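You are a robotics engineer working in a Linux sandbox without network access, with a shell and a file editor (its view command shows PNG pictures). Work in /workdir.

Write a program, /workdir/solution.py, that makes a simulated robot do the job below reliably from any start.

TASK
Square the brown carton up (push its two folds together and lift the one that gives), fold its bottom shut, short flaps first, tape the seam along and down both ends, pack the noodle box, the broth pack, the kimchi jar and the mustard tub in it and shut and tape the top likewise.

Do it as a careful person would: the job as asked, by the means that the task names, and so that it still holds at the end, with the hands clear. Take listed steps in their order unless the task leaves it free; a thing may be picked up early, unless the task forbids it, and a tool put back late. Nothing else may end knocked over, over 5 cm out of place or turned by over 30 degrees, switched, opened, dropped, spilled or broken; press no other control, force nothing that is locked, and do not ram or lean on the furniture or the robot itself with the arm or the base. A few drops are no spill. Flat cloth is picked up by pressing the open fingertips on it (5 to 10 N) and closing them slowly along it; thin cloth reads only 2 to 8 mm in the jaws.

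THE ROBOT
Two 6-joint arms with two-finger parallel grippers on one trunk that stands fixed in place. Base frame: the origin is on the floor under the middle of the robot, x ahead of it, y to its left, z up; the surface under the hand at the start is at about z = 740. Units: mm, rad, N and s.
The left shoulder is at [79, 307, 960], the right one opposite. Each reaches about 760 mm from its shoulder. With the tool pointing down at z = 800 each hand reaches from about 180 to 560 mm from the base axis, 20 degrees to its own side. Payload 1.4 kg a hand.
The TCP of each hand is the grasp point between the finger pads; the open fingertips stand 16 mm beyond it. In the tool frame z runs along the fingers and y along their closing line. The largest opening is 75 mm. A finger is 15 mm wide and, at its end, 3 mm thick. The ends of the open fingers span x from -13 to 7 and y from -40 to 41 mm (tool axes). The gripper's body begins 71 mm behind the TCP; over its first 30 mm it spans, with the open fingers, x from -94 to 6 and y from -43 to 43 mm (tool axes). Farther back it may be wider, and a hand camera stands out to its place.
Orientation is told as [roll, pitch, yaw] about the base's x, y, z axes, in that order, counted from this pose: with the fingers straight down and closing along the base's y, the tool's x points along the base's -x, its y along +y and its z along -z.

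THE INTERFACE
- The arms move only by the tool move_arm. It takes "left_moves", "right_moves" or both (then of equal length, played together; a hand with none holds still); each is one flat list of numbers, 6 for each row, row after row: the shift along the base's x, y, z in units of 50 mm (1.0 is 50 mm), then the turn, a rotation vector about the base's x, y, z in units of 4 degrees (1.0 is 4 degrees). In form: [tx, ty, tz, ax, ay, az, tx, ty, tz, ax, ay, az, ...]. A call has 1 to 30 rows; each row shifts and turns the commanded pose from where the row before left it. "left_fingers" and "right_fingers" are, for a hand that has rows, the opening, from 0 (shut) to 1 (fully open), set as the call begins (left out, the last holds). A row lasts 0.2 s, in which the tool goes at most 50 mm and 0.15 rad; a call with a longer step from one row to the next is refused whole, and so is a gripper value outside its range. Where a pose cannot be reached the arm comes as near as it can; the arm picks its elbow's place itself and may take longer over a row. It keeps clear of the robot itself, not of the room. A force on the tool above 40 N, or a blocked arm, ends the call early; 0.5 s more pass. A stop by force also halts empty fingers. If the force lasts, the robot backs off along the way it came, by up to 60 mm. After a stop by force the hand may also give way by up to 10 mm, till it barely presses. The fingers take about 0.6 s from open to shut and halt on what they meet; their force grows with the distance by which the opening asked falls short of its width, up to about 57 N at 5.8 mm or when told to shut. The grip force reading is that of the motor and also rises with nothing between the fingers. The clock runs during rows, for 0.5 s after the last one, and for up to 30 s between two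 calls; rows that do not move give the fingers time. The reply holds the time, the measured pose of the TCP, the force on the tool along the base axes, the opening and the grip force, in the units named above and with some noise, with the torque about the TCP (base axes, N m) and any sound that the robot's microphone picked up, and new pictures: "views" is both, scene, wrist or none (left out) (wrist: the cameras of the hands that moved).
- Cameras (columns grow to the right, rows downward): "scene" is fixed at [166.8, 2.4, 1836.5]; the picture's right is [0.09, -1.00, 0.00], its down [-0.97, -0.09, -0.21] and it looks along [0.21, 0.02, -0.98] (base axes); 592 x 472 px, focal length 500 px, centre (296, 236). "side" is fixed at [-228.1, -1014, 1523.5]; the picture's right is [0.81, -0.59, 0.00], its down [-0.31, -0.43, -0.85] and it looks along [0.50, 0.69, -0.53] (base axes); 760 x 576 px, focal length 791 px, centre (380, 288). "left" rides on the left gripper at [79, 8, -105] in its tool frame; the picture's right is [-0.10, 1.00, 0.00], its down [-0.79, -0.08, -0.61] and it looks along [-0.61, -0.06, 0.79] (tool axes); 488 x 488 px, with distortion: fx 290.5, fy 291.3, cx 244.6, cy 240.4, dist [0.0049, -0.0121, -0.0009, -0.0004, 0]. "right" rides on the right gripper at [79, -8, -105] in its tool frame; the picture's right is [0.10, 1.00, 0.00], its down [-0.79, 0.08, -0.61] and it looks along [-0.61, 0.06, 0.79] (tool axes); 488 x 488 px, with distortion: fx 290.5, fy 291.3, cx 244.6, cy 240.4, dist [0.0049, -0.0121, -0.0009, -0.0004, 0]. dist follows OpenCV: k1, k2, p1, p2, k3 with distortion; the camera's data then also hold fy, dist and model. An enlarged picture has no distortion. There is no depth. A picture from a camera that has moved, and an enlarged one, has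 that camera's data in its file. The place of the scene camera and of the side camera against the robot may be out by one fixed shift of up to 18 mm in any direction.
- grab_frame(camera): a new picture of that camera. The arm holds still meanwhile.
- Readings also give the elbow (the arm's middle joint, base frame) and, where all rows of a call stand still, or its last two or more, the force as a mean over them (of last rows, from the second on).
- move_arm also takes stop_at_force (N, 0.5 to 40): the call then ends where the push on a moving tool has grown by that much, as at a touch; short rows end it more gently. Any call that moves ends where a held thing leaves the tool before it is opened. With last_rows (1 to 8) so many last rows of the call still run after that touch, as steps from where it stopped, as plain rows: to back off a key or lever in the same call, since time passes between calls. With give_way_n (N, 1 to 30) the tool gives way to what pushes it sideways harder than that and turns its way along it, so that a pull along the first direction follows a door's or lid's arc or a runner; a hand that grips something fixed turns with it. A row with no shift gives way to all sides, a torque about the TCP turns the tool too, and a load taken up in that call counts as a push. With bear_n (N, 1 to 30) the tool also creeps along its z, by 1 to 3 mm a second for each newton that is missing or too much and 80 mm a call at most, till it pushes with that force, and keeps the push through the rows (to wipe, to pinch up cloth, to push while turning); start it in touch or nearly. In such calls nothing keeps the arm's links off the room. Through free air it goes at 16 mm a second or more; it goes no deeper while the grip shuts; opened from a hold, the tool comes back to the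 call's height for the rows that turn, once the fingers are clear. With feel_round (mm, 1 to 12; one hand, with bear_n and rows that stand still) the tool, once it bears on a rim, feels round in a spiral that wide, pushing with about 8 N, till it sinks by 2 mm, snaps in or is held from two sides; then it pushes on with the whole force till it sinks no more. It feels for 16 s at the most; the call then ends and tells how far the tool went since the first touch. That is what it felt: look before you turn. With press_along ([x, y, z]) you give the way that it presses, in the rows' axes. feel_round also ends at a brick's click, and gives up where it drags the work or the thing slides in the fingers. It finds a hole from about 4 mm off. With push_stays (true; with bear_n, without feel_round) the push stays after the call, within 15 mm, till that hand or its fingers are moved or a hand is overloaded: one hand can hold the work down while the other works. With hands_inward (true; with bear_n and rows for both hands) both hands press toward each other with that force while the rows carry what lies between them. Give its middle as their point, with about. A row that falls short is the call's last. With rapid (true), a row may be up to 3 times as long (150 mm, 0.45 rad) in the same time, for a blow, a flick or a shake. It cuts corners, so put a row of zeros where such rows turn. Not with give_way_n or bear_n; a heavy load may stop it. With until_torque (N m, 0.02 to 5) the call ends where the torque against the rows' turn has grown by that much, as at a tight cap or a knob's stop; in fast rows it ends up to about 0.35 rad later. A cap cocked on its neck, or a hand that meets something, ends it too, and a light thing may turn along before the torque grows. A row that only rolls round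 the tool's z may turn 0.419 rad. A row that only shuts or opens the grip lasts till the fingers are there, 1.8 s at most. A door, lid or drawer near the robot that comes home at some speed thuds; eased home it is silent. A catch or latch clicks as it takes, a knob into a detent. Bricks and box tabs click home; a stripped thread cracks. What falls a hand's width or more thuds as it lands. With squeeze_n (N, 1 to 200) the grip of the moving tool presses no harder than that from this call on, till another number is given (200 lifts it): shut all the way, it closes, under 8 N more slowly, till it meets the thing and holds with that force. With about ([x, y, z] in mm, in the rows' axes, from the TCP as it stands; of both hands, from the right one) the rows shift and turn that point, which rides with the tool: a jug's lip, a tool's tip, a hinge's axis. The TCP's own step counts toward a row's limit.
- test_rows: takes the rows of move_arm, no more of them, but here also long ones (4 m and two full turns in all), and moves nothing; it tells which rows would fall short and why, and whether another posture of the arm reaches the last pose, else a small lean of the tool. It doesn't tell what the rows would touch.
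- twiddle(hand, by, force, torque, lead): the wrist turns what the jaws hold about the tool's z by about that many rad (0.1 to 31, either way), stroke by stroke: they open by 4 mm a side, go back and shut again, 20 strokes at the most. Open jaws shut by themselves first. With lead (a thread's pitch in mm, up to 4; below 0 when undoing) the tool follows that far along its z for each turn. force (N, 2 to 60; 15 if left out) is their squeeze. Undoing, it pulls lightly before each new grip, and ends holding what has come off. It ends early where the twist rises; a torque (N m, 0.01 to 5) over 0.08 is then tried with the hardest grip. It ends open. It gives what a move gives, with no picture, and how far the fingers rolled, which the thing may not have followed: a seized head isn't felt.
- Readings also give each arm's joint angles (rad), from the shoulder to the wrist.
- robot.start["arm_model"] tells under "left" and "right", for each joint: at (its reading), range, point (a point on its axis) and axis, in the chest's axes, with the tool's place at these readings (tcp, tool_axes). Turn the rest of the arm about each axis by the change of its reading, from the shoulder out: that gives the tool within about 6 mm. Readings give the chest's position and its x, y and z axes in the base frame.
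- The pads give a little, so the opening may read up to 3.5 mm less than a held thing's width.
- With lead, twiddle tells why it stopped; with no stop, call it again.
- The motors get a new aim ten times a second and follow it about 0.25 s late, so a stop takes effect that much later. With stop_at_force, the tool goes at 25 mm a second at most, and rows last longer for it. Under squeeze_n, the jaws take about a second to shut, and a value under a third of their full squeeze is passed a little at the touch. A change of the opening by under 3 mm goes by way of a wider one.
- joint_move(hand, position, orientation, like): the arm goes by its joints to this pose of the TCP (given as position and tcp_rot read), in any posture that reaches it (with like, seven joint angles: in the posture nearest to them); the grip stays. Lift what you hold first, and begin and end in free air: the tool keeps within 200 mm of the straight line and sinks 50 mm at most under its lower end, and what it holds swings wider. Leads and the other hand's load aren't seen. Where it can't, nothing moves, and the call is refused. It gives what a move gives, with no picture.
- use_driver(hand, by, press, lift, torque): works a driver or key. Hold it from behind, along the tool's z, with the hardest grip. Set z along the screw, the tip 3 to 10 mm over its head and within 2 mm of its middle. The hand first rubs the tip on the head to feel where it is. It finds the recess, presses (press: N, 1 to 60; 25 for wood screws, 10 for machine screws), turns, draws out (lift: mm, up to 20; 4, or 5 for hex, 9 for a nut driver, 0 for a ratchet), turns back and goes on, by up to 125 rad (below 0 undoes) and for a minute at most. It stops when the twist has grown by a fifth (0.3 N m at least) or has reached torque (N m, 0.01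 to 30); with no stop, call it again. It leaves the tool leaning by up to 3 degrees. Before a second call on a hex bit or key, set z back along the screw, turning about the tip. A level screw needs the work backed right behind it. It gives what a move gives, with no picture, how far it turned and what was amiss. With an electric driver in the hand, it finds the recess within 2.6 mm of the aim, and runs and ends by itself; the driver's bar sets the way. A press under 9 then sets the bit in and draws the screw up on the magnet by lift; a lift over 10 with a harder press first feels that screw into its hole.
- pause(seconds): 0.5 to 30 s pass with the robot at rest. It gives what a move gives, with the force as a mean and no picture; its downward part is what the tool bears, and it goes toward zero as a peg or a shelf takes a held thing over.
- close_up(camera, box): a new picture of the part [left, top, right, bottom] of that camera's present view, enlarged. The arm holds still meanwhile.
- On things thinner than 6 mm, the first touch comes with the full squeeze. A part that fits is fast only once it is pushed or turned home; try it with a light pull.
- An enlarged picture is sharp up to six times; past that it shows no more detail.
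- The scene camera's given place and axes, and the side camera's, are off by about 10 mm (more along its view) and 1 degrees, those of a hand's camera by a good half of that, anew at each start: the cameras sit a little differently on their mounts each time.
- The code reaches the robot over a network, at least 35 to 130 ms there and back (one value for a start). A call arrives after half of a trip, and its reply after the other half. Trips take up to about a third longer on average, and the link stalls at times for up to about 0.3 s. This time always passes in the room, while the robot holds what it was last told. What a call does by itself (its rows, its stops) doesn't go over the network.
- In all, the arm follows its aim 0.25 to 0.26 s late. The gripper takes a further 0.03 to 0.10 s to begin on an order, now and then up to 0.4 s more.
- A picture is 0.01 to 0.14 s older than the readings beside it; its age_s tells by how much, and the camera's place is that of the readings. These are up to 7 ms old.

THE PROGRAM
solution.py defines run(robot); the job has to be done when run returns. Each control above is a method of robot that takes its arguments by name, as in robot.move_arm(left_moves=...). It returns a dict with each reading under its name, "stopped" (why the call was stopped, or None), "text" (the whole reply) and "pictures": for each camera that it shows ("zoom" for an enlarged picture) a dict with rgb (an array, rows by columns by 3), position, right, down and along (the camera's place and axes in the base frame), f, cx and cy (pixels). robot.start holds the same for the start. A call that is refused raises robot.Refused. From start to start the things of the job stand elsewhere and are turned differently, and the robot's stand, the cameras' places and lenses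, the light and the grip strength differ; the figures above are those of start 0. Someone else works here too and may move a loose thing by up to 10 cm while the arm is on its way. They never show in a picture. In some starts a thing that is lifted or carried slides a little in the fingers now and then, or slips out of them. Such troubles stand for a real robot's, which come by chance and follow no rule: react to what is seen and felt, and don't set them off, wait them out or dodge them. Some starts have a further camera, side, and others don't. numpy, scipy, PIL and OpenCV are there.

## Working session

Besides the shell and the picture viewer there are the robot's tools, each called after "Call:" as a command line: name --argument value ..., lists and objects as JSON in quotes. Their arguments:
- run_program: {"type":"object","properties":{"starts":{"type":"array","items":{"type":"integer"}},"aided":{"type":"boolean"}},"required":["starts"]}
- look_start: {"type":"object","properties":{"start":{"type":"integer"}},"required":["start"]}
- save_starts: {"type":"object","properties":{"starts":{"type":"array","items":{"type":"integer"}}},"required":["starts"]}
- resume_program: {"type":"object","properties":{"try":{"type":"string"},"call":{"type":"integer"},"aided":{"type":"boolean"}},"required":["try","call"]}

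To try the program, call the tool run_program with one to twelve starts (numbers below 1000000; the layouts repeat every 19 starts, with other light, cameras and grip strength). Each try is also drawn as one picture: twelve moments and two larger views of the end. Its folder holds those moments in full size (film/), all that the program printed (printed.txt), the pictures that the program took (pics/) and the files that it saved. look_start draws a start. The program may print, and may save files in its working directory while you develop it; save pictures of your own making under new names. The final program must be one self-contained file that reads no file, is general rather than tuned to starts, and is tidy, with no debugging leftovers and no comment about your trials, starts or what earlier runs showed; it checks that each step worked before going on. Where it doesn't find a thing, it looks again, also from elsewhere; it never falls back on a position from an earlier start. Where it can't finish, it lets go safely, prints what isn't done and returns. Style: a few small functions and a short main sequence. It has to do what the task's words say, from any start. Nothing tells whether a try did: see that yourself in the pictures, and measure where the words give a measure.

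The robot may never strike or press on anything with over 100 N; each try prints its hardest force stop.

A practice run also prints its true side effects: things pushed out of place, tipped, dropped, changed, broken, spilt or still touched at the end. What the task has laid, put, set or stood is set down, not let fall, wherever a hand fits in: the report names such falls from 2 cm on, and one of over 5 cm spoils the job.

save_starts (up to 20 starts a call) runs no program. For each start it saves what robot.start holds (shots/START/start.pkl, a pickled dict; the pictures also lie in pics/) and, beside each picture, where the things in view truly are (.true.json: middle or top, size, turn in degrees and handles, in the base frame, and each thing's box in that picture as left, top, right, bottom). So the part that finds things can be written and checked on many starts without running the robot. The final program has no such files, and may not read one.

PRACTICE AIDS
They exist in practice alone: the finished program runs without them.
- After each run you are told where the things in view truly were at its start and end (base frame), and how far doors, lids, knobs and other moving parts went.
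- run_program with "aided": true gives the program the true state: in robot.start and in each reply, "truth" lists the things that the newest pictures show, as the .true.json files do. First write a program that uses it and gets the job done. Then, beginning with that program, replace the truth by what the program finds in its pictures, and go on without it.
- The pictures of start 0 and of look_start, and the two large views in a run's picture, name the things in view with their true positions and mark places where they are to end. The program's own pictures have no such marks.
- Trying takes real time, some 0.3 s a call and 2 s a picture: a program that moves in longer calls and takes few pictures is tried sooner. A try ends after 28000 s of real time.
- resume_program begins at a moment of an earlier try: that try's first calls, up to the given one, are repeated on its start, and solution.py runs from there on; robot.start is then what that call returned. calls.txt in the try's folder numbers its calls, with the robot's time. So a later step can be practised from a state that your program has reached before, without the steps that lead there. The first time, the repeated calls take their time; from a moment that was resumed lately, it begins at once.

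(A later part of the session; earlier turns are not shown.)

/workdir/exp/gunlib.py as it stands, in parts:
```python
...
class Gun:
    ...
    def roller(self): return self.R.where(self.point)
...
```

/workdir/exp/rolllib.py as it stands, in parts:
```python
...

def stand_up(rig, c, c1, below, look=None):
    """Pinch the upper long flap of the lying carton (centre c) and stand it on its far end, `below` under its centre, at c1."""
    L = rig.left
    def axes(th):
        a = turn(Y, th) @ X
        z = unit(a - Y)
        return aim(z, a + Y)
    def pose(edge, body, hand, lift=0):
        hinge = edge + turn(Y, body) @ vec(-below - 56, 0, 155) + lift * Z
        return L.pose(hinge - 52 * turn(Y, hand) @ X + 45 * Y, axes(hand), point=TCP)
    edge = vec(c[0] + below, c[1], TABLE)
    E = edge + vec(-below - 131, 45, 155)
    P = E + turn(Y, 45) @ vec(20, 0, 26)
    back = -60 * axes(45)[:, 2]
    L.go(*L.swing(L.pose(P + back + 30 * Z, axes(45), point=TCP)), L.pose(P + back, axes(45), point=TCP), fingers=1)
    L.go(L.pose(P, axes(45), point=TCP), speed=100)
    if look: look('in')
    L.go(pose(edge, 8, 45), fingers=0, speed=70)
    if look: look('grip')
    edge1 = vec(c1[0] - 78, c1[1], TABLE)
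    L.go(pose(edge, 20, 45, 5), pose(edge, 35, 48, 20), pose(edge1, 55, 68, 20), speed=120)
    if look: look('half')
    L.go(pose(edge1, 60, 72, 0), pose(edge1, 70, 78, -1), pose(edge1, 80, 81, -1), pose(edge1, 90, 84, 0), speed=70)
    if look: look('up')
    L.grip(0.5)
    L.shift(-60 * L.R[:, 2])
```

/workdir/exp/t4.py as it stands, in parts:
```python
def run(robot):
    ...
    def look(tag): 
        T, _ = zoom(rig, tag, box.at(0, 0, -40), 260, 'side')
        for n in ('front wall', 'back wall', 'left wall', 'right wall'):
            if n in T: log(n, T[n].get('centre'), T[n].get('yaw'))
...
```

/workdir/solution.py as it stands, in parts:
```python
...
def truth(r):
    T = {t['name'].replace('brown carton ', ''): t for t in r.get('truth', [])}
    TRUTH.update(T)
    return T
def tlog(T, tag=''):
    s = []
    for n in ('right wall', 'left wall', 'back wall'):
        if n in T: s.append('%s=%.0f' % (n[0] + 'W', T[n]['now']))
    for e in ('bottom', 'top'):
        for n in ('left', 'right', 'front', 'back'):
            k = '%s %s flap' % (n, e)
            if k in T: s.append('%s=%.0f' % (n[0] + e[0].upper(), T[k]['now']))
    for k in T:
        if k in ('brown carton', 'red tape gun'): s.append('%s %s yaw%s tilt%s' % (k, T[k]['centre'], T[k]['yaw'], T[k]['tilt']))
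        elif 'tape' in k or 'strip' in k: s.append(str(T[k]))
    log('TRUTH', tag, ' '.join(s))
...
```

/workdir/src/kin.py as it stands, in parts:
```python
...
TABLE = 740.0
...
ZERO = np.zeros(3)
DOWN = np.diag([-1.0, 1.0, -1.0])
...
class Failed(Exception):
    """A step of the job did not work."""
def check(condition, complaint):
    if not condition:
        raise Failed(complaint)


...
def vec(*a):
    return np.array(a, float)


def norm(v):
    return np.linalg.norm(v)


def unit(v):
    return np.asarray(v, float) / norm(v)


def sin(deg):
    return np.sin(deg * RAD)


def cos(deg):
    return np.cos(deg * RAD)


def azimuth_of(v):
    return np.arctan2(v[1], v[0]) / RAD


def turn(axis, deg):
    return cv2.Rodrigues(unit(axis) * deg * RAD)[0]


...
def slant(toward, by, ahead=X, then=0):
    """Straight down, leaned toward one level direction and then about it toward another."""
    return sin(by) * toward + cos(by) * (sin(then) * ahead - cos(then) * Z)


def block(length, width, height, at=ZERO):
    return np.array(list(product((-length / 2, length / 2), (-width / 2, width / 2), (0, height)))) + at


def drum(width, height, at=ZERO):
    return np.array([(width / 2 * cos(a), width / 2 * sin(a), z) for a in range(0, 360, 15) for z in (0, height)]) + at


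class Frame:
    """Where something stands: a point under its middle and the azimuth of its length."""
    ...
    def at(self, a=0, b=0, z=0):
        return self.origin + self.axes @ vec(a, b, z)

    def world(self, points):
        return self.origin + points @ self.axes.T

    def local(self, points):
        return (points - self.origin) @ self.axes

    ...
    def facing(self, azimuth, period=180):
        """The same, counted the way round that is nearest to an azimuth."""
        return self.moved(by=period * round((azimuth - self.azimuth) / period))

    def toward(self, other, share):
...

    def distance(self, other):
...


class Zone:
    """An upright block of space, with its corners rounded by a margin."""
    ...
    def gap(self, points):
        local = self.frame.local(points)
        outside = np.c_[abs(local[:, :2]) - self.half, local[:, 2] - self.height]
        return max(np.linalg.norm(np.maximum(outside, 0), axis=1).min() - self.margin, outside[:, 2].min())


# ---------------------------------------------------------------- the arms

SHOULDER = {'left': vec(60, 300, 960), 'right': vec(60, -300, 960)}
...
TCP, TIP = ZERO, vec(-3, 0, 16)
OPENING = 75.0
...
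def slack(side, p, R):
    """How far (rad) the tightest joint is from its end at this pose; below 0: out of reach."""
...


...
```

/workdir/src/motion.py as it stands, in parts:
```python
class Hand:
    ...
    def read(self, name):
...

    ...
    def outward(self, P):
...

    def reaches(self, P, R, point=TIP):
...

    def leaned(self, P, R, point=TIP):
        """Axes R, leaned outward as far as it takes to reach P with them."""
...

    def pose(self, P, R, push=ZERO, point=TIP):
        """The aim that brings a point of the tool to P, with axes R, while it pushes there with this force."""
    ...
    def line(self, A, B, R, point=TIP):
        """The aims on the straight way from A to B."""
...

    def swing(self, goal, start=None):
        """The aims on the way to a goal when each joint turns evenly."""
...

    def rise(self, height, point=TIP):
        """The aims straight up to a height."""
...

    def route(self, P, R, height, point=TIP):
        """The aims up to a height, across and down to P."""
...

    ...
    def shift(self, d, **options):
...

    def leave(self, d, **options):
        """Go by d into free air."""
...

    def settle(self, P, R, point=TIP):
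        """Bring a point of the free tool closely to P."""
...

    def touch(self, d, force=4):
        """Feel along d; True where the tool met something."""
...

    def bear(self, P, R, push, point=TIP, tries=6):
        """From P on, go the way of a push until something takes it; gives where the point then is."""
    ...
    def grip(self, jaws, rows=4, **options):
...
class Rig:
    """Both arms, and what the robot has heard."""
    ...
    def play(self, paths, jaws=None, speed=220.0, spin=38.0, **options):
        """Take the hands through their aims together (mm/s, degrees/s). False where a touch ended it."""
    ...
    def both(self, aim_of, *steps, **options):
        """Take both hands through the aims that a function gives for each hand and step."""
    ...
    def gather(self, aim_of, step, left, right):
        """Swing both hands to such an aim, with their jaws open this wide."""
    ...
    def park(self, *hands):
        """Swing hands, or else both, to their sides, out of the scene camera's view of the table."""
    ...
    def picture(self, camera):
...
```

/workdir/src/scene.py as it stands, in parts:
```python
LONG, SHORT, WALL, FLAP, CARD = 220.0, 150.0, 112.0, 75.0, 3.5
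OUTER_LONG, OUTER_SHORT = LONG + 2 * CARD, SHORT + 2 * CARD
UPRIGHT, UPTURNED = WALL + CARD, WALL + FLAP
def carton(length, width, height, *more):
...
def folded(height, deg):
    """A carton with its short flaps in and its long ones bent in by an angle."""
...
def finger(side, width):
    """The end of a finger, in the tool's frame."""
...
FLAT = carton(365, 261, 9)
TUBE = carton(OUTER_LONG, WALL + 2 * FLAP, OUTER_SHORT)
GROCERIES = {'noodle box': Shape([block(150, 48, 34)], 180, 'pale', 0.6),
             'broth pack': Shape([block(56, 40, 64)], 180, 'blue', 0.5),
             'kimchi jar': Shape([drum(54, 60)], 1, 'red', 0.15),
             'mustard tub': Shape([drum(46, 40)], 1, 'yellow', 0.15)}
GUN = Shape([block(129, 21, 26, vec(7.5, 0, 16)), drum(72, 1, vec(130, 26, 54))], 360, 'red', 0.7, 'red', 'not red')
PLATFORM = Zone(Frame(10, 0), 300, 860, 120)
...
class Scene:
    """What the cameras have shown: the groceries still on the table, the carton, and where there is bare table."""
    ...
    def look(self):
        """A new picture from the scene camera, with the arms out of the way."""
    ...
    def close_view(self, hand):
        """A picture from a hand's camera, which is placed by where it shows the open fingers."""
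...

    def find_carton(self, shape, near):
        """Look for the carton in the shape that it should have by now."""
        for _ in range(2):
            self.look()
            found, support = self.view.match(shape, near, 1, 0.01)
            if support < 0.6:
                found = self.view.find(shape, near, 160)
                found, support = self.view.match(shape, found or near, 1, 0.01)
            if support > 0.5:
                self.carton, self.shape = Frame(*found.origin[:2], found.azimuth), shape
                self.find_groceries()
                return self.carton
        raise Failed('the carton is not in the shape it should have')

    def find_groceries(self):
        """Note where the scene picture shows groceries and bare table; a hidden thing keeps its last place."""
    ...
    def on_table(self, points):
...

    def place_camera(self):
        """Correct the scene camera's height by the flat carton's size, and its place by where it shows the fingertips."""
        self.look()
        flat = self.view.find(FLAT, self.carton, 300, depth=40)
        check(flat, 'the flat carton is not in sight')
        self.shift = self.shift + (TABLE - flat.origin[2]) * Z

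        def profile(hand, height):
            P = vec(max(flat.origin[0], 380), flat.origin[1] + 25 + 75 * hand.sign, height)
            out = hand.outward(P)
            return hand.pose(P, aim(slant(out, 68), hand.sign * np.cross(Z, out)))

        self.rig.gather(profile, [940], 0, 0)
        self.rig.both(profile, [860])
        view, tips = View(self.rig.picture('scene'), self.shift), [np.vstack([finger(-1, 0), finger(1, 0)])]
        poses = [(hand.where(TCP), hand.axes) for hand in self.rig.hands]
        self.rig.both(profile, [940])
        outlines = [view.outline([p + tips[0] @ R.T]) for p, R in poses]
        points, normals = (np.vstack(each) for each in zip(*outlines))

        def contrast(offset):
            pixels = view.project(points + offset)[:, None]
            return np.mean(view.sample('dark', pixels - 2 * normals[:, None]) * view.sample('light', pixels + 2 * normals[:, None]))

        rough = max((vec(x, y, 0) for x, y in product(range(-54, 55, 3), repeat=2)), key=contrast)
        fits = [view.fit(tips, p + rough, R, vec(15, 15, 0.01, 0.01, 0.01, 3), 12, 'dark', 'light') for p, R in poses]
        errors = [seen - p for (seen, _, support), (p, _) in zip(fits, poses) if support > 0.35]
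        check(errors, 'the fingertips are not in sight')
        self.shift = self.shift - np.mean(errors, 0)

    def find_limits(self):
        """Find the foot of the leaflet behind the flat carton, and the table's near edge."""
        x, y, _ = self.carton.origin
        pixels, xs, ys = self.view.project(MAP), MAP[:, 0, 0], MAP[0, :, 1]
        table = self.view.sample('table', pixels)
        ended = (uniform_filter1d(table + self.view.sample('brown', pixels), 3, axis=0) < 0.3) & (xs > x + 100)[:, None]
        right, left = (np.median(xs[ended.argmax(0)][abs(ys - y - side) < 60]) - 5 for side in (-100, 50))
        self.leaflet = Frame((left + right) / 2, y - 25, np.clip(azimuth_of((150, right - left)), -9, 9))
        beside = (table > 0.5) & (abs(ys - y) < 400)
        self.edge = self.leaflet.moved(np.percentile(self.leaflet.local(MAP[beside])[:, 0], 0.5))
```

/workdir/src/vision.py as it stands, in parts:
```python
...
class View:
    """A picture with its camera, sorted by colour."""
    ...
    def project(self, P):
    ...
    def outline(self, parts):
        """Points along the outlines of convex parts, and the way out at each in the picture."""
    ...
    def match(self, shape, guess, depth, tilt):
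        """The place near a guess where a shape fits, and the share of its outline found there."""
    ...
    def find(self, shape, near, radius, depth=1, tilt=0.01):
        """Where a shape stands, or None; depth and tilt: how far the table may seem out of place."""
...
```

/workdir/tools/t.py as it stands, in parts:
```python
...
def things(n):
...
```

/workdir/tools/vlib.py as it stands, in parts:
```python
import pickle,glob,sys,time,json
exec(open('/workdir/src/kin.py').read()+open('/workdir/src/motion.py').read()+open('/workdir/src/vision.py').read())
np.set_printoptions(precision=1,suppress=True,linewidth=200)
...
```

```bash
cd /workdir; python3 - <<'E'
s=open('src/kin.py').read()
old=s[s.index("        outside = np.c_[abs(local"):s.index("# ---------------------------------------------------------------- the arms")]
s=s.replace(old,"""        beside = np.linalg.norm(np.maximum(abs(local[:, :2]) - self.half, 0), axis=1) - self.margin
        return np.hypot(np.maximum(beside, 0), np.maximum(local[:, 2] - self.height, 0)).min()


""")
open('src/kin.py','w').write(s)
E
cat > src/goods.py <<'E'


# ---------------------------------------------------------------- handling the groceries

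def filled(*parts):
    """The corners of convex parts and points between them."""
    return np.unique(np.vstack([(part + (part[:, None] - part) * k / 3).reshape(-1, 3) for part in parts for k in (0, 1)]), axis=0)


HAND_BODY = filled(block(102, 86, 23, vec(-47, 0, -85)), block(34, 50, 34, vec(80, 0, -139)), block(70, 70, 100, vec(-44, 0, -230)))
OPEN_FINGERS = np.vstack([filled(finger(side, OPENING)[1::2]) for side in (-1, 1)] + [block(101, 124, 10, vec(-45, 0, -62))])
OPEN_HAND = np.vstack([HAND_BODY, OPEN_FINGERS])
GRIP_DEPTH, SQUEEZE, CARRY_HEIGHT = 19, 18, 875

# Where each thing goes: toward the robot from the carton's middle, the height of what it stands on, the azimuth
# of the hand's camera, and how deep the hand can go between the flaps. Tall things keep clear of the short flaps.
PACKING = {'noodle box': (-24, 8, -90, 37), 'broth pack': (-24, 42, -90, 37),
           'kimchi jar': (40, 4, 180, 58), 'mustard tub': (40, 64, 180, 58)}


def footprint(name, place, margin=0):
    length, width, height = GROCERIES[name].size
    if GROCERIES[name].period == 1:
        return place.world(drum(length + 2 * margin, height))
    return place.world(filled(block(length + 2 * margin, width + 2 * margin, height)[::2]))


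def obstacles(scene, but):
    """The carton, the robot's platform and the groceries other than one."""
    zones = [PLATFORM, Zone(scene.carton, *scene.shape.size)]
    for name, place in scene.things.items():
        if name != but and place:
            length, width, height = GROCERIES[name].size
            round_one = GROCERIES[name].period == 1
            zones.append(Zone(place, 0, 0, height, width / 2) if round_one else Zone(place, length, width, height))
    return zones


def grasps(name, leans=(0,), rolls=(0,)):
    """Ways to grip a thing from above, each as its awkwardness, the fingertips' place and the tool's axes in its frame."""
    length, _, height = GROCERIES[name].size
    step = 20 if GROCERIES[name].period == 1 else 180 if length > OPENING else 90
    return [(lean / 10 + abs(roll) / 2, (height - GRIP_DEPTH - lean / 5) * Z,
             turn(Z, azimuth) @ turn(Y, -lean) @ turn(X, roll) @ DOWN)
            for lean, roll, azimuth in product(leans, rolls, range(0, 360, step))]


def effort(scene, hand, zones, place, grasp):
    """How awkward a grasp is at a place, by its lean and by what the hand comes near; infinite where it cannot be made."""
    awkward, P, R = grasp[0], place.world(grasp[1]), place.axes @ grasp[2]
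    if not hand.reaches(P, R):
        return np.inf
    points = P + (OPEN_HAND - TIP) @ R.T
    gap = min(points[:, 2].min() - TABLE, *[zone.gap(points) for zone in zones])
    behind = (scene.leaflet.local(points) @ vec(1, 0, -0.45)).max()
    return np.inf if gap < 3 else awkward + max(15 - gap, 0) / 2 + np.clip(behind + 15, 0, 50) / 5


def packing_grasp(scene, name, place):
    """The best upright grasp of the right hand that suits the thing's place in the carton, or None."""
    zones, choices = obstacles(scene, name), grasps(name)
    if GROCERIES[name].period > 1:
        choices = choices[1::2] if name == 'broth pack' else choices
    costs = [effort(scene, scene.rig.right, zones, place, grasp) for grasp in choices]
    return choices[np.argmin(costs)] if min(costs) < 5 else None


def plan_move(scene, name, suits):
    """A grasp of the left hand, and a free place that suits to which it can bring a thing with it."""
    hand, start, zones = scene.rig.left, scene.things[name], obstacles(scene, name)
    picks = [(effort(scene, hand, zones, start, grasp), grasp) for grasp in grasps(name, range(0, 51, 10), (0, -10, 10))]
    picks = sorted((pick for pick in picks if pick[0] < np.inf), key=lambda pick: pick[0])[:12]
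    check(picks, 'the %s cannot be gripped where it stands' % name)
    best = (np.inf, None, None)
    spots = sorted(product(range(230, 640, 15), range(-60, 420, 15)), key=lambda spot: start.distance(Frame(*spot)))
    for spot, by in product(spots, range(-90, 91, 15)):
        place = Frame(*spot, start.azimuth + by)
        way = start.distance(place) / 60 + abs(by) / 60 + max(norm(place.origin[:2] - SHOULDER['left'][:2]) - 440, 0) / 20
        points = footprint(name, place)
        if (way + picks[0][0] < best[0] and min(zone.gap(points) for zone in zones) > 28
                and scene.on_table(footprint(name, place, 15)) and suits(place)):
            for cost, grasp in picks:
                cost += way + effort(scene, hand, zones, place, grasp) - grasp[0]
                best = min(best, (cost, grasp, place), key=lambda plan: plan[0])
    check(best[1], 'there is no room for the %s' % name)
    return best[1:]


def locate(scene, name):
    """Where a thing stands; if the scene camera has not seen it, the left hand goes looking."""
    if scene.things[name] is None:
        places = [Frame(x, scene.carton.origin[1] + y) for y in (260, 430) for x in (380, 560, 260)]
        scene.things[name] = scene.search(scene.rig.left, GROCERIES[name], places)
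        check(scene.things[name], 'the %s is not in sight' % name)
    return scene.things[name]


def pick_up(scene, hand, name, grasp, height):
    """Close in on a thing by the hand's camera and grip it; gives how high the table is by that hand's readings."""
    shape, expected = GROCERIES[name], scene.things[name]
    P, R = expected.world(grasp[1]), expected.axes @ grasp[2]
    hand.go(*hand.route(P - 70 * R[:, 2], R, height), jaws=OPENING)
    place = expected
    for back in (32, 0):
        seen = scene.close_view(hand).find(shape, place, 130 if back else 25, 20, 3)
        if back:
            scene.things[name] = seen and Frame(*seen.origin[:2], seen.azimuth)
            check(seen and seen.distance(expected) < 35, 'the %s is not where it was' % name)
        place = (seen or place).facing(expected.azimuth, shape.period)
        place = Frame(*place.origin[:2], place.azimuth, np.clip(place.origin[2], TABLE - 8, TABLE + 8))
        P, R = place.world(grasp[1]), place.axes @ grasp[2]
        hand.go(hand.pose(P - back * R[:, 2], hand.leaned(P - back * R[:, 2], R)), speed=80)
    hand.grip(0, rows=7, squeeze_n=SQUEEZE)
    hand.holds = name
    check(abs(hand.width - shape.size @ abs(grasp[2][:, 1]) if shape.period > 1 else hand.width - shape.size[0]) < 7,
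          'the fingers missed the %s' % name)
    return place.origin[2]


def let_go(hand, drop):
    """Lower what a hand holds till it stands or has gone down by drop, and open the jaws a little."""
    check(hand.width > 25, 'the %s slipped out of the fingers' % hand.holds)
    hand.touch(-drop * Z, 3)
    hand.grip(hand.width + 10, rows=3)
    hand.holds = None


def move_aside(scene, name, suits):
    hand = scene.rig.left
    locate(scene, name)
    grasp, place = plan_move(scene, name, suits)
    table = pick_up(scene, hand, name, grasp, CARRY_HEIGHT)
    P, R = place.world(grasp[1]) + (table - TABLE + 12) * Z, place.axes @ grasp[2]
    hand.go(*hand.route(P, R, P[2] + 70), speed=150)
    let_go(hand, 26)
    scene.things[name] = place
    hand.leave(-45 * R[:, 2], speed=100)
    hand.go(*hand.rise(CARRY_HEIGHT))


def clear(scene, zones, keep=()):
    """Move the groceries that stand in these zones to where they are in none of the job's."""
    taboo = zones + [handover_zone(scene), turning_zone(scene)]
    for name in sorted(scene.things, key=lambda name: -locate(scene, name).origin[1]):
        if name not in keep and min(zone.gap(footprint(name, scene.things[name])) for zone in zones) == 0:
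            persist(scene, move_aside, name, lambda place: min(zone.gap(footprint(name, place)) for zone in taboo) > 10)


def turning_zone(scene):
    return Zone(scene.station, 0, 0, margin=165)


def handover_zone(scene):
    return Zone(scene.station.moved(205, 50), 90, 170)


def pack(scene, name):
    """Put a thing into the carton with the right hand; the left one brings it within reach first."""
    hand, box = scene.rig.right, scene.carton
    if not packing_grasp(scene, name, locate(scene, name)):
        clear(scene, [handover_zone(scene)], keep=[name])
        move_aside(scene, name, lambda place: place.origin[1] < 200 and packing_grasp(scene, name, place))
    scene.rig.park(scene.rig.left)
    grasp, rim = packing_grasp(scene, name, scene.things[name]), TABLE + UPRIGHT + FLAP
    table = pick_up(scene, hand, name, grasp, rim + 35)
    across, floor, camera, deepest = PACKING[name]
    R, foot = aim(-Z, turn(Z, box.azimuth + camera - 90) @ X), TIP + grasp[1][2] * Z
    spot = box.moved(5 * (camera == -90), across, table - TABLE)
    hand.go(*hand.route(box.at(0, across / 2, UPRIGHT + 45), R, rim + 25, foot), speed=150)
    lowest = max(floor, deepest - grasp[1][2])
    hand.go(*hand.line(spot.at(z=UPRIGHT + 40), spot.at(z=lowest + 45), R, foot), speed=100)
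    let_go(hand, 55)
    del scene.things[name]
    hand.go(*hand.rise(rim + 35), speed=120)
E
cat > src/carton.py <<'E'


# ---------------------------------------------------------------- making the carton

def choose_station(scene, gun):
    """Where the carton is to stand: between the table's edge and the leaflet, clear of the gun, and within both arms' reach."""
    def x_of(line):
        return line.origin[0] + (line.origin[1] + 150) * line.along[1]

    x = max(x_of(scene.edge) + 125, np.clip(x_of(scene.leaflet) - 150, 370, 400))
    reach = SHOULDER['left'][1] - np.sqrt(580 ** 2 - (x - SHOULDER['left'][0]) ** 2)
    scene.station = Frame(x, max(reach, scene.carton.origin[1] - 20, gun.origin[1] + 290), 90)


def drag(rig, flat, goal):
    """Slide the flat carton to a goal, with a fingertip of each hand pressing on it."""
    spots = {hand: vec(125 * hand.sign, np.clip((flat.at(125 * hand.sign)[0] - 340) / -flat.across[0], -105, 0), 9)
             for hand in rig.hands}
    heights = {}

    def on_card(hand, share, lift, press=0, pull=0):
        P, ahead = (flat.toward(goal, k).world(spots[hand]) for k in (share, share + 0.1))
        R = hand.leaned(P, aim(slant(hand.outward(P), 20 * (hand.sign > 0)), -hand.outward(P)))
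        return hand.pose(vec(*P[:2], heights.get(hand, P[2]) + lift), R, pull * unit(ahead - P) - press * Z)

    rig.gather(on_card, (0, 130), 0, 0)
    rig.both(on_card, (0, 18))
    for hand in rig.hands:
        check(hand.touch(-40 * Z), 'the fingers did not meet the flat carton')
        heights[hand] = hand.where()[2]
    rig.both(on_card, (0, 0, 6), *[(k / 6, 0, 6, 3.5) for k in range(7)], (1, 0, 6), speed=60)
    rig.both(on_card, (1, 15), (1, 130))


def lay_ready(scene, gun):
    """Make room round the flat carton and lay it straight before the station."""
    flat, station = scene.find_carton(FLAT, scene.carton), scene.station
    goal = Frame(station.origin[0], max(flat.origin[1], station.origin[1] - 110, gun.origin[1] + 325), 90)
    goal = flat if flat.distance(goal) < 25 and abs(flat.azimuth - 90) < 6 else goal
    swept = [Zone(flat.toward(goal, k / 3), *FLAT.size[:2], margin=15) for k in range(4)]
    fold = goal.moved(FLAT.size[0] / 2)
    clear(scene, swept + [Zone(fold.moved(b=-25), 150, 190), Zone(fold.moved(-sidestep(scene, goal)), 210, 290), turning_zone(scene)])
    for _ in range(3):
        flat = scene.find_carton(FLAT, scene.carton)
        if flat.distance(goal) < 28 and abs(flat.azimuth - goal.azimuth) < 7:
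            return flat
        drag(scene.rig, flat, goal)
        scene.carton = goal
    raise Failed('the flat carton would not slide into place')


def sidestep(scene, flat):
    """How far the carton is pulled to the right while it opens."""
    return np.clip(flat.origin[1] + SHORT / 2 - scene.station.origin[1], 0, 90)


def square_up(scene, gun):
    """The left hand stands as a post at one fold; the right one pushes the other fold against it and lifts it."""
    flat, rig = lay_ready(scene, gun), scene.rig
    left, right, side = rig.left, rig.right, flat.along
    axes = {hand: aim(-0.3 * flat.across - 0.38 * hand.sign * side - 0.85 * Z, flat.across) for hand in rig.hands}

    def beside(hand, height):
        return hand.pose(flat.at(hand.sign * (FLAT.size[0] / 2 + 17), 0, height), axes[hand])

    def opened(deg, squeeze, down=0, ahead=0):
        P = fold + SHORT * ((cos(2) - cos(deg)) * side + (sin(deg) - sin(2)) * Z)
        diagonal = unit((LONG + SHORT * cos(deg)) * side - SHORT * sin(deg) * Z)
        return right.pose(P, axes[right], squeeze * diagonal - down * Z + ahead * side)

    rig.gather(beside, [150], 4, 0)
    rig.both(beside, [24])
    check(right.touch(-45 * Z), 'the right hand did not meet the table')
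    start = right.where()
    right.leave(20 * Z)
    check(left.touch(-45 * Z), 'the left hand did not meet the table')
    left.grip(None, rows=10, bear_n=15, push_stays=True)
    for height in (8.3, 9.5, 7.0, 10.5, 6.0):
        right.settle(start + height * Z, axes[right])
        fold = right.bear(start + height * Z, axes[right], 6 * side, tries=8)
        right.go(right.pose(fold, axes[right], 22 * side), speed=40)
        pressed = right.where() @ side
        right.go(*[opened(deg, 22) for deg in (4, 7, 12, 20)], speed=20)
        if right.where() @ side - pressed > 5.5:
            break
        right.go(right.pose(fold, axes[right], 10 * side), right.pose(fold - 12 * side, axes[right]), speed=40)
        start = vec(*(fold - 12 * side)[:2], start[2])
    else:
        raise Failed('neither fold would give')
    right.go(*[opened(deg, np.interp(deg, (20, 40), (18, 7))) for deg in range(25, 71, 5)], speed=60)
    left.leave(20 * Z)
    step = -sidestep(scene, flat) * side
    rig.play({hand: [(hand.p + step, hand.R)] for hand in rig.hands}, speed=60)
    fold = fold + step
    right.go(*[opened(deg, 5, (deg - 70) * 0.4) for deg in range(75, 91, 5)], speed=60)
    left.leave(25 * side + 40 * Z)
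    left.shift(100 * side + 120 * Z)
    right.go(*[opened(deg, 0, np.interp(deg, (90, 140), (8, 4)), np.interp(deg, (90, 140), (2.5, 0))) for deg in range(95, 146, 5)], speed=60)
    rig.robot.pause(seconds=8)
    right.go(*[opened(deg, 0, np.interp(deg, (90, 135), (0, 5))) for deg in range(140, 89, -5)], speed=60)
    right.leave(60 * Z - 30 * side)
    scene.find_carton(TUBE, Frame(*(fold + (SHORT + LONG / 2) * side)[:2], flat.azimuth))


def stand_up(scene):
    """Pinch the lying carton's upper bottom flap and stand the carton on its far end, at the station."""
    clear(scene, [turning_zone(scene)])
    hand, tube, half = scene.rig.left, scene.carton, WALL / 2 + FLAP
    first, last = tube.origin + half * X, scene.station.origin - OUTER_SHORT / 2 * X

    def axes(pitch):
        ahead = turn(Y, pitch) @ X
        return aim(ahead - Y, ahead + Y)

    def tipped(share, body, pitch, lift):
        hinge = first + share * (last - first) + turn(Y, body) @ vec(-UPTURNED, 0, 155) + lift * Z
        return hand.pose(hinge - 52 * turn(Y, pitch) @ X + 45 * Y, axes(pitch), point=TCP)

    P, back = tube.at(45, half, 155) + turn(Y, 45) @ vec(20, 0, 26), -60 * axes(45)[:, 2]
    hand.go(*hand.route(P + back, axes(45), P[2] + 70, TCP), jaws=OPENING)
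    hand.go(hand.pose(P, axes(45), point=TCP), speed=100)
    hand.go(tipped(0, 8, 45, 0), jaws=0, speed=70, squeeze_n=200)
    hand.go(tipped(0.36, 20, 45, 8), tipped(0.7, 35, 48, 20), tipped(1, 55, 68, 20), speed=120)
    hand.go(tipped(1, 60, 72, 0), tipped(1, 70, 78, -1), tipped(1, 80, 81, -1), tipped(1, 90, 84, 0), speed=70)
    hand.grip(38)
    hand.leave(-70 * hand.R[:, 2])
    scene.find_carton(carton(OUTER_LONG, OUTER_SHORT, UPTURNED + FLAP), scene.station)


def fold_short_flaps(rig, top):
    """Each hand bends a short flap far past level and holds it there, so that it springs back to about level."""
    def on_flap(hand, deg, r=56):
        out = hand.sign * top.along
        normal = cos(deg) * out + sin(deg) * Z
        P = top.at(hand.sign * (LONG / 2 - r * sin(deg)), 0, r * cos(deg) - CARD) + 8 * normal
        z = slant(-out, np.interp(deg, (0, 90, 135, 160), (42, 40, 30, 18)), -top.across, np.interp(deg, (-25, 40), (12, 3)))
        return hand.pose(P, aim(z, out), -np.interp(deg, (-5, 15), (0, 3)) * normal)

    rig.gather(on_flap, (-30, 115), 49, 49)
    rig.both(on_flap, (-30, 62), *[[deg] for deg in (0, 20, 40, 65, 90, 110, 130, 142)], speed=80)
    rig.robot.pause(seconds=8)
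    depth = max(top.local(hand.where())[2] for hand in rig.hands)
    rig.both(on_flap, [130], [110], [90], [45], (10, 110), (-20, 130), speed=120)
    check(depth < -35, 'a short flap would not go in')


def fold_long_flaps(rig, top):
    """Each hand bends a long flap down to level, so that both stay leaning in."""
    def on_flap(hand, inward, height, force=0, away=0):
        out, deg = -hand.sign * top.across, azimuth_of((height, max(inward + 7, 0)))
        P = top.at(z=height) + (SHORT / 2 - inward) * out + away * (top.along if hand.sign > 0 else Z / 3)
        if hand.sign > 0:
            z = slant(-top.along, np.interp(deg, (0, 90), (64, 50)), out, np.interp(deg, (0, 60), (3, -10)))
        else:
            z = slant(-out, np.interp(deg, (0, 60), (38, 50)))
        return hand.pose(P, aim(z, top.across), -force * (cos(deg) * out + sin(deg) * Z))

    rig.gather(on_flap, (-35, 70, 0, 150), 0, OPENING)
    rig.both(on_flap, (-30, 56), speed=150)
    rig.both(on_flap, (-7, 56), (0, 56, 3), (15, 55, 6), (42, 50, 6), (48, 30, 6), (46, 8, 7), speed=60)
    rig.robot.pause(seconds=3)
    height = max(top.local(hand.where())[2] for hand in rig.hands)
    rig.both(on_flap, (40, 30, 2), (25, 55), (5, 100), (0, 100, 0, 100), speed=100)
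    check(height < 22, 'a long flap would not go down')


def fold(scene, height):
    """Fold in the flaps that stand up from this height, the short ones first."""
    top = scene.carton.moved(z=height)
    fold_short_flaps(scene.rig, top)
    top = scene.find_carton(folded(height, 0), scene.carton).moved(z=height)
    fold_long_flaps(scene.rig, top)
    scene.find_carton(folded(height, 49), scene.carton)


def swivel(scene, height, azimuth, force):
    """Squeeze the carton's ends between the fingertips and turn it on the table, onto the station."""
    clear(scene, [turning_zone(scene)])
    rig, start, goal = scene.rig, scene.carton, scene.station.moved(by=azimuth - 90)

    def at_end(hand, share, gap, push=0, z=-25):
        box = start.toward(goal, share)
        lean, ahead = (31, 15) if hand.sign > 0 else np.array([25, 22]) + (box.azimuth - 90) / 55 * vec(-7.5, 30)
        fingers = slant(-hand.sign * box.along, lean, -box.across, ahead)
        R = turn(fingers, 25 * (hand.sign > 0)) @ aim(fingers, box.across)
        return hand.pose(box.at(hand.sign * (116 + gap), 0, height + z), R, -hand.sign * push * box.along)

    rig.gather(at_end, (0, 45, 0, 90), 0, 0)
    rig.both(at_end, (0, 24))
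    rig.both(at_end, (0, 0), (0, 0, force), speed=40)
    rig.both(at_end, *[(k / 6, 0, force) for k in range(1, 7)], speed=90)
    rig.both(at_end, (1, 0), (1, 20), speed=50)
    rig.both(at_end, (1, 45, 0, 90))
    box = scene.find_carton(scene.shape, goal)
    check(box.distance(goal) < 25 and abs(box.azimuth - azimuth) < 10, 'the carton did not turn')


def turn_over(scene):
    """Lift the carton by two fingertips off its middle, so that it swings over, and set it down on its bottom."""
    rig, box, station = scene.rig, scene.carton, scene.station

    def pivot(hand, share, across, z, pitch, gap=0, push=5):
        place = box.toward(station, share)
        ahead = cos(pitch) * -place.across - sin(pitch) * Z
        fingers = cos(36) * ahead - hand.sign * sin(36) * place.along
        R = turn(fingers, -25 * hand.sign) @ aim(fingers, np.cross(place.along, ahead))
        return hand.pose(place.at(hand.sign * (116 + gap), across, z), R, -hand.sign * push * place.along)

    rig.gather(pivot, (0, 25, 250, 55, 45, 0), 0, 0)
    rig.both(pivot, (0, 25, 92, 55, 24, 0))
    rig.both(pivot, (0, 25, 92, 55, 0, 0), (0, 25, 92, 55), speed=40)
    rig.both(pivot, (0, 15, 125, 62), (0.3, 10, 145, 75), (1, 50, 168, 100), (1, 75, 165, 100), (1, 75, 150, 100),
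             (1, 40, 145, 100), (1, 5, 128, 100), (1, -28, 102, 100), speed=70)
    rig.both(pivot, (1, -28, 102, 100, 0, 0), (1, -28, 108, 100, 25, 0), speed=50)
    rig.both(pivot, (1, -28, 250, 75, 50, 0))
    scene.find_carton(carton(OUTER_LONG, OUTER_SHORT, UPRIGHT + FLAP), station)
E
cat > src/tape.py <<'E'


# ---------------------------------------------------------------- taping

class Gun:
    """The tape gun. Its frame starts in the handle, with its length toward the roller."""

    ROLL, ROLLER, WEIGHT_AT, HALF_WIDTH = vec(130, 26, 0), vec(234, -35, 29), vec(118, 10, 29), 23
    CARRY = vec(25, 0, 27), DOWN
    WORK = vec(50, 0, 27), aim(vec(0.4, 0, -1), X)

    def __init__(self, scene):
        self.scene, self.hand = scene, scene.rig.right
        self.roller = self.WORK[1].T @ (self.ROLLER - self.WORK[0])
        self.place = self.home = self.search(Frame(scene.edge.at(150)[0], scene.carton.origin[1] - 300))
        self.hand.go(*self.hand.rise(960))

    def search(self, near):
        found = self.scene.search(self.hand, GUN, [near.moved(a, b) for b in (0, -120, 120) for a in (0, 120)])
        check(found, 'the tape gun is not in sight')
        return found

    def seize(self, grip):
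        """Close in on the handle by the hand's camera and grip it."""
        hand, place = self.hand, self.place
        for above in (75, 75, 40):
            hand.go(*hand.route(place.world(grip[0]) + above * Z, place.axes @ grip[1], TABLE + 27 + above, TCP), jaws=OPENING)
            seen = self.scene.close_view(hand).find(GUN, place, 130, 20, 3) or self.search(place)
            moved, place = seen.distance(place), seen
        self.place = Frame(*place.origin[:2], place.azimuth)
        check(moved < 15, 'the tape gun is not where it was')
        self.place.origin[2] = np.clip(place.origin[2], TABLE - 6, TABLE + 6)
        hand.go(self.lying(self.place, grip, 0), jaws=50, speed=80)
        hand.grip(0, rows=5, squeeze_n=200)
        check(17 < hand.width < 27, 'the fingers missed the tape gun')
        hand.holds, hand.weight, hand.centre = 'tape gun', 3.8, grip[1].T @ (self.WEIGHT_AT - grip[0])

    def lying(self, place, grip, lift):
        P = place.world(grip[0]) + lift * Z
        return self.hand.pose(P, self.hand.leaned(P, place.axes @ grip[1], TCP), point=TCP)

    def release(self, place, grip):
        hand = self.hand
        hand.go(self.lying(place, grip, 12), speed=120)
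        hand.weight = 0
        hand.go(self.lying(place, grip, -1), speed=40)
        hand.grip(60)
        hand.holds, self.place = None, place
        hand.go(self.lying(place, grip, 100))

    def lay(self, goal):
        """Shift and turn the gun on the table."""
        self.seize(self.CARRY)
        start, goal = self.place, goal.moved(z=self.place.origin[2] - goal.origin[2])
        rolls = [place.moved(*self.ROLL) for place in (start, goal)]
        self.hand.go(*[self.lying(rolls[0].toward(rolls[1], k / 5).moved(*-self.ROLL), self.CARRY, 14) for k in range(6)], speed=120)
        self.release(goal, self.CARRY)

    def ready_place(self):
        """Where the gun must lie for the wrist to grip it the other way round, as taping needs."""
        x, y, _ = self.home.world(self.ROLL) - SHOULDER['right']
        y = min(y + 30, self.scene.station.origin[1] - SHOULDER['right'][1] - 260)
        x = min(x, np.sqrt(480 ** 2 - y ** 2))
        return Frame(*SHOULDER['right'][:2] + (x, y), azimuth_of((x, y)) + 66).moved(*-self.ROLL)

    def standing(self, seam, tilt):
        """The tool's axes with the gun on a seam, its handle leaning ahead by a tilt."""
        length, side = -cos(tilt) * Z - sin(tilt) * seam.along, sin(tilt) * Z - cos(tilt) * seam.along
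        return np.column_stack([length, side, np.cross(length, side)]) @ self.WORK[1]

    def waiting(self, seam):
        return self.hand.pose(vec(*seam.at(-60, 190)[:2], 1030), self.standing(seam, 25), point=self.roller)

    def take(self, seam):
        ready = self.ready_place()
        if self.place.distance(ready) > 40 or self.place.azimuth < ready.azimuth - 8:
            self.lay(ready)
        self.seize(self.WORK)
        lifted = self.lying(self.place, self.WORK, 150)
        self.hand.go(self.lying(self.place, self.WORK, 60), lifted, *self.hand.swing(self.waiting(seam), lifted), speed=150)

    def put_down(self, seam):
        self.hand.go(self.waiting(seam))
        self.hand.go(*self.hand.swing(self.lying(self.place, self.WORK, 150)))
        self.release(self.place, self.WORK)
        self.hand.go(*self.hand.rise(930))


class Strip:
    """One strip of tape, laid by feel. Places are along the seam, across it and above it; tilts are the gun's."""

    def __init__(self, gun, seam):
        self.gun, self.hand, self.seam, self.drift = gun, gun.hand, seam, ZERO

    def where(self):
        return self.seam.local(self.hand.where(self.gun.roller))

    def aim(self, place, tilt, push=ZERO):
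        return self.hand.pose(self.seam.world(place), self.gun.standing(self.seam, tilt), self.seam.axes @ push, self.gun.roller)

    def go(self, *steps, speed=70):
        self.hand.go(*[self.aim(vec(*place), tilt) for *place, tilt in steps], speed=speed)

    def feel(self, place, tilt, push, tries=6):
        R = self.gun.standing(self.seam, tilt)
        return self.seam.local(self.hand.bear(self.seam.world(place), R, self.seam.axes @ push, self.gun.roller, tries))

    def roll(self, steps, inward, force=6.5):
        """Roll through places on a face of the carton, pressing on it; gives how often tape was heard to unroll."""
        def level(v):
            return v - (v @ inward) * inward

        start, heard = self.where(), len(self.hand.rig.heard)
        self.drift = level(self.drift)
        for *place, tilt in steps:
            place = self.where() + level(place - self.where())
            self.hand.go(self.aim(place - self.drift, tilt, force * inward), speed=60)
            self.drift = np.clip(self.drift + level(self.where() - place) / 2, -15, 15)
            check(abs((self.where() - start) @ inward) < 25, 'the tape gun ran off the carton')
        return self.hand.rig.heard[heard:].count('rip')

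    def line_up(self):
        """Find the seam by touching the long wall twice with the end of the roller."""
        touches = []
        for along in (50, -70):
            self.go((along, 130, -18, 20), speed=200)
            touches.append(self.feel(vec(along, 118, -18), 20, -2.5 * Y))
            self.go((*touches[-1] + 15 * Y, 20))
        wall = Frame(*self.seam.world(np.mean(touches, 0))[:2], self.seam.azimuth + azimuth_of(touches[0] - touches[1]), self.seam.origin[2])
        self.seam = wall.moved(wall.local(self.seam.origin)[0], -Gun.HALF_WIDTH - OUTER_SHORT / 2)

    def up_first_end(self):
        self.go((-160, 90, -10, 10), (-160, 0, -52, 10), speed=200)
        self.seam = self.seam.moved(self.feel(vec(-135, 0, -52), 10, 2.5 * X)[0] + 123.5)
        return self.roll([(0, 0, z, 10) for z in (-56, -46, -36, -26, -16, -7)], X)

    def onto_top(self):
        self.go((-126, 0, -5, 10), (-126, 0, 22, 14), (-106, 0, 24, 18))
        self.feel(vec(-106, 0, 15), 18, -3 * Z)

    def along_top(self, first, last):
        places = np.linspace(first, last, 2 + (last - first) // 15)
        return self.roll([(along, 0, 0, np.interp(along, (-20, 55), (18, 40))) for along in places], -Z)

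    def down_last_end(self):
        self.seam = self.seam.moved(z=self.where()[2] - 9.5)
        self.go((108, 0, 22, 43), (140, 0, 22, 50), (140, 0, -22, 50))
        self.drift = self.where() - (140, 0, -22)
        self.feel(vec(122, 0, -22) - self.drift, 50, -1.5 * X, 4)
        return self.roll([(0, 0, -18, 50)], -X, 3.5) + self.roll([(0, 0, z, 50) for z in range(-16, -57, -8)], -X)

    def cut(self):
        """Tip the gun onto its blade and take it away; True where the tape was heard to snap."""
        heard = self.hand.rig.heard
        snaps = heard.count('snap')
        for tilt in (44, 36, 28, 20):
            if heard.count('snap') == snaps:
                self.roll([(0, 0, -56, tilt)], -X, 4)
        self.go((*self.where() + 20 * X, 30))
        self.go((self.where()[0], 0, 70, 30), speed=150)
        return heard.count('snap') > snaps


def hold_both_flaps(hand, seam):
    """Press both long flaps shut, one with each finger."""
    R = aim(slant(-seam.along, 42), seam.along)
    hand.go(*hand.swing(hand.pose(seam.at(20, 0, 110), R)), jaws=OPENING)
    hand.go(*[hand.pose(seam.at(20, 0, z), R, -push * Z) for z, push in ((55, 0), (25, 5), (12, 10))], speed=60)
    hand.go(hand.pose(seam.at(20), R, -22 * Z), jaws=41, speed=25)
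    check(abs(seam.local(hand.where())[2]) < 12, 'the long flaps would not shut')


def change_hold(hand, seam):
    """Take the hand off the seam and out of the gun's way; gives the aims that then hold the carton behind the gun."""
    R, P = aim(slant(-seam.along, 42), seam.along), seam.at(-35, -40)
    ways = (turn(Z, azimuth) @ X for azimuth in range(-95, -40, 5))
    Q = next((Q for Q in (aim(slant(way, 46), -way) for way in ways) if hand.reaches(P, Q)), R)
    hand.go(hand.pose(seam.at(20), R), hand.pose(seam.at(20, 0, 35), R), hand.pose(seam.at(0, -90, 40), Q), speed=120)
    return [hand.pose(P + 25 * Z, Q), hand.pose(P + 2 * Z, Q), hand.pose(P, Q, -22 * Z)]


def tape(scene, gun, height):
    """Tape the seam: up one end, along the top and down the other end, while the left hand holds the carton."""
    left, strip = scene.rig.left, Strip(gun, scene.carton.moved(z=height))
    gun.take(strip.seam)
    hold_both_flaps(left, strip.seam)
    strip.line_up()
    check(strip.up_first_end() >= 2, 'the tape did not stick to the first end')
    strip.onto_top()
    laid = strip.along_top(-106, -73)
    hold = change_hold(left, strip.seam)
    laid += strip.along_top(-57, 55)
    left.go(*hold, speed=60)
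    laid += strip.along_top(68, 106)
    check(laid >= 7, 'the tape did not stick along the seam')
    check(strip.down_last_end() >= 2, 'the tape did not stick to the last end')
    check(strip.cut(), 'the tape was not cut')
    left.go(*hold[::-1], speed=100)
    left.go(*left.rise(TABLE + height + 70))
    scene.rig.park(left)
    gun.put_down(strip.seam)
    scene.find_carton(carton(OUTER_LONG, OUTER_SHORT, height + CARD), scene.carton)
E
cat > src/main.py <<'E'


# ---------------------------------------------------------------- the job

TAPING_AZIMUTH = 141


def back_off(scene):
    """After a mishap: set down what is held, take the hands up and away, and look again."""
    rig = scene.rig
    for hand in rig.hands:
        if hand.holds and hand.width > 10:
            hand.touch((TABLE - hand.where()[2]) * Z)
        hand.holds, hand.weight = None, 0
        hand.grip(max(hand.width + 12, 30))
        hand.leave(-50 * hand.axes[:, 2], speed=100)
        hand.go(*hand.rise(TABLE + scene.shape.size[2] + 60))
    scene.look()
    if scene.leaflet:
        scene.find_groceries()


def persist(scene, step, *args, tries=3):
    """Do a step, and do it again if it fails."""
    for _ in range(tries - 1):
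        try:
            return step(scene, *args)
        except (Failed, scene.rig.robot.Refused) as mishap:
            print('Trying again:', mishap)
            back_off(scene)
    return step(scene, *args)


def survey(scene):
    """Place the scene camera, and find the carton, the groceries, the table's limits and the tape gun."""
    scene.place_camera()
    scene.look()
    scene.carton = scene.view.find(FLAT, scene.carton, 300)
    check(scene.carton, 'the flat carton is not in sight')
    scene.find_limits()
    scene.find_groceries()
    gun = Gun(scene)
    choose_station(scene, gun.home)
    return gun


def shut(scene, gun, height, squeeze):
    fold(scene, height)
    persist(scene, swivel, height, TAPING_AZIMUTH, squeeze)
    tape(scene, gun, height)


def run(robot):
    scene = Scene(Rig(robot))
    gun = persist(scene, survey)
    persist(scene, square_up, gun.home)
    stand_up(scene)
    shut(scene, gun, UPTURNED, 4)
    persist(scene, swivel, UPTURNED, 92, 4)
    turn_over(scene)
    for name in PACKING:
        persist(scene, pack, name)
    scene.find_carton(scene.shape, scene.carton)
    shut(scene, gun, UPRIGHT, 8)
    gun.lay(gun.home)
    scene.rig.park()
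E
cat > src/dev.py <<'E'


# ---- development helpers
import json, pickle, traceback, functools
np.set_printoptions(precision=1, suppress=True, linewidth=200)
_LOG = open('log.txt', 'a')
_RIG = []
def log(*a):
    print(*a, file=_LOG, flush=True)
def show(v):
    if isinstance(v, Frame): return 'F(%.0f,%.0f,%.0f|%.0f)' % (*v.origin, v.azimuth)
    if isinstance(v, np.ndarray): return str(np.round(v)).replace('. ', ' ').replace('.]', ']') if v.ndim == 1 else 'R'
    if isinstance(v, (tuple, list)): return '(' + ','.join(map(show, v[:4])) + ')'
    if isinstance(v, float): return '%.2f' % v
    if isinstance(v, (str, int, bool, np.bool_)) or v is None: return str(v)
    return v.side[0] if isinstance(v, Hand) else ''
def now(): return '%3.0f#%d' % (_RIG[0].last['t'], _RIG[0].robot.n) if _RIG else ''
def traced(owner, name, extra=None):
    f = owner[name] if isinstance(owner, dict) else getattr(owner, name)
    def g(*a, **k):
        head = name + ' ' + ' '.join(filter(None, map(show, a)))
        try: r = f(*a, **k)
        except Exception as e:
            log(now(), head, 'FAILED', type(e).__name__, str(e)[:150]); raise
        log(now(), head, '->', show(r), extra(*a) if extra else '')
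        return r
    if isinstance(owner, dict): owner[name] = g
    else: setattr(owner, name, g)
TRUTH = {}
class Counting:
    def __init__(self, robot, n=0):
        self.robot, self.n, self.start, self.Refused = robot, n, robot.start, robot.Refused
        self.note(robot.start)
    def note(self, r):
        self.seen = {t['name'].replace('brown carton ', ''): t for t in r.get('truth', [])}
        TRUTH.update(self.seen)
    def __getattr__(self, name):
        def call(**k):
            self.n += 1
            r = getattr(self.robot, name)(**k); self.note(r)
            return r
        return call
_MOVES = open('moves.txt', 'a')
_play = Rig.play
def _traced_play(rig, paths, *a, **k):
    try: return _play(rig, paths, *a, **k)
    finally:
        r = rig.last
        worst = {h: min(slack(h.side, *p) for p in path) for h, path in paths.items()}
        s = ' | '.join('%s tip%s F%s w%.0f%s' % (h.side[0], show(h.where()), show(h.read('force')), h.width, ' SLACK%.2f' % worst[h] if worst[h] < 0.01 else '') for h in paths)
        print(now(), traceback.extract_stack()[-3].name, s, str(r['stopped'] or '')[:90], *[l for l in r['text'].split('\n') if 'heard' in l or 'reach' in l], file=_MOVES, flush=True)
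Rig.play = _traced_play
def angles():
    T = _RIG[0].robot.seen; s = []
    for n in ('right wall', 'left wall'):
        if n in T: s.append('%s=%.0f' % (n[0] + 'W', T[n]['now']))
    for e in ('bottom', 'top'):
        s += ['%s=%.0f' % (n[0] + e[0].upper(), T[k]['now']) for n in ('left', 'right', 'front', 'back') for k in ['%s %s flap' % (n, e)] if k in T and abs(T[k]['now']) > 3]
    if 'front wall' in T and 'back wall' in T: s.append('TRUE' + show((vec(*T['front wall']['centre']) + T['back wall']['centre']) / 2))
    return ' '.join(s)
_N = [0]
def keep(tag, view, shapes=()):
    im = cv2.resize(view.rgb[..., ::-1], None, fx=1.5, fy=1.5)
    for shape, f in shapes:
        if f:
            for u in view.project(view.outline([f.world(p) for p in shape.parts])[0]): cv2.circle(im, (int((u[0] + .5) * 1.5), int((u[1] + .5) * 1.5)), 1, (255, 0, 255), -1)
    _N[0] += 1
    cv2.imwrite('s%02d_%s.jpg' % (_N[0], tag), im)
_view = View.__init__
_PICS = []
def _view_init(self, picture, shift=ZERO):
    _view(self, picture, shift)
    self.rgb = picture['rgb'] if picture.get('dist') is None else cv2.undistort(picture['rgb'], self.lens, np.array(picture['dist'], float))
    self.number = _RIG[0].robot.n
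View.__init__ = _view_init
_find = View.find
def _view_find(self, shape, *a, **k):
    f = _find(self, shape, *a, **k)
    if self.rgb.shape[0] == self.rgb.shape[1]:
        name = ([n for n, s in GROCERIES.items() if s is shape] + ['red tape gun'])[0]; t = TRUTH.get(name)
        log(now(), '  wrist', name[:8], show(f), 'true', t and (t.get('handles', [t['centre']])[0], t['yaw'], t['tilt']))
        keep(name[:3], self, [(shape, f)])
    return f
View.find = _view_find
def _after_carton(scene, shape, near):
    keep('box', scene.view, [(scene.shape, scene.carton)] + [(GROCERIES[n], f) for n, f in scene.things.items()])
    return 'sup%.2f %s' % (scene.view.match(shape, scene.carton, 1, .01)[1], angles())
def save(scene, gun):
    rig = scene.rig; view, robot, last = scene.view, rig.robot, rig.last
    scene.view = rig.robot = rig.last = None
    pickle.dump((scene, gun), open('state%d.pkl' % robot.n, 'wb'))
    scene.view, rig.robot, rig.last = view, robot, last
def snap(tag, camera='scene'):
    keep(tag, View(_RIG[0].picture(camera)))
_rig = Rig.__init__
def _rig_init(self, robot):
    _RIG[:] = [self]; _rig(self, Counting(robot))
Rig.__init__ = _rig_init
traced(Scene, 'find_carton', _after_carton)
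traced(Scene, 'place_camera', lambda s: show(s.shift))
traced(Scene, 'find_limits', lambda s: show(s.leaflet) + show(s.edge))
traced(Hand, 'bear')
for _n in ('line_up', 'up_first_end', 'along_top', 'down_last_end', 'cut'): traced(Strip, _n, lambda s, *a: show(s.seam))
for _n in ('seize', 'lay', 'take', 'put_down'): traced(Gun, _n, lambda s, *a: show(s.place) + ' w%.1f' % s.hand.width)
traced(globals(), 'survey', lambda s: show(s.station) + ' '.join(n[:3] + show(f) + str(TRUTH.get(n, {}).get('centre', '')) for n, f in s.things.items()))
traced(globals(), 'pick_up', lambda s, h, *a: 'w%.1f mount%s' % (h.width, show(h.mount)))
traced(globals(), 'let_go', lambda h, *a: show(h.where()))
for _n in ('plan_move', 'drag', 'square_up', 'stand_up', 'fold_short_flaps', 'fold_long_flaps', 'swivel', 'turn_over', 'pack', 'hold_both_flaps', 'tape', 'back_off'): traced(globals(), _n)
E
cat > build.sh <<'E'
#!/bin/bash
# build.sh [final | extra files...] : concatenates src files into solution.py
cd /workdir; S="src/kin.py src/motion.py src/vision.py src/scene.py src/goods.py src/carton.py src/tape.py src/main.py"
if [ "$1" = final ]; then cat $S > solution.py; else cat $S src/dev.py "$@" > solution.py; fi; python3 -m py_compile solution.py; rm -rf __pycache__
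E
cat > exp/a1.py <<'E'
def run(robot):
    scene = Scene(Rig(robot))
    gun = persist(scene, survey)
    log(TRUTH.get('red tape gun'), [v for k, v in TRUTH.items() if 'leaflet' in k])
    pickle.dump((scene.bare, scene.carton.__dict__, scene.leaflet.__dict__, scene.edge.__dict__, gun.home.__dict__, {n: f and f.__dict__ for n, f in scene.things.items()}), open('survey.pkl', 'wb'))
    square_up(scene, gun.home)
    stand_up(scene)
E
./build.sh exp/a1.py; wc -l solution.py
```

```text
1381 solution.py
```

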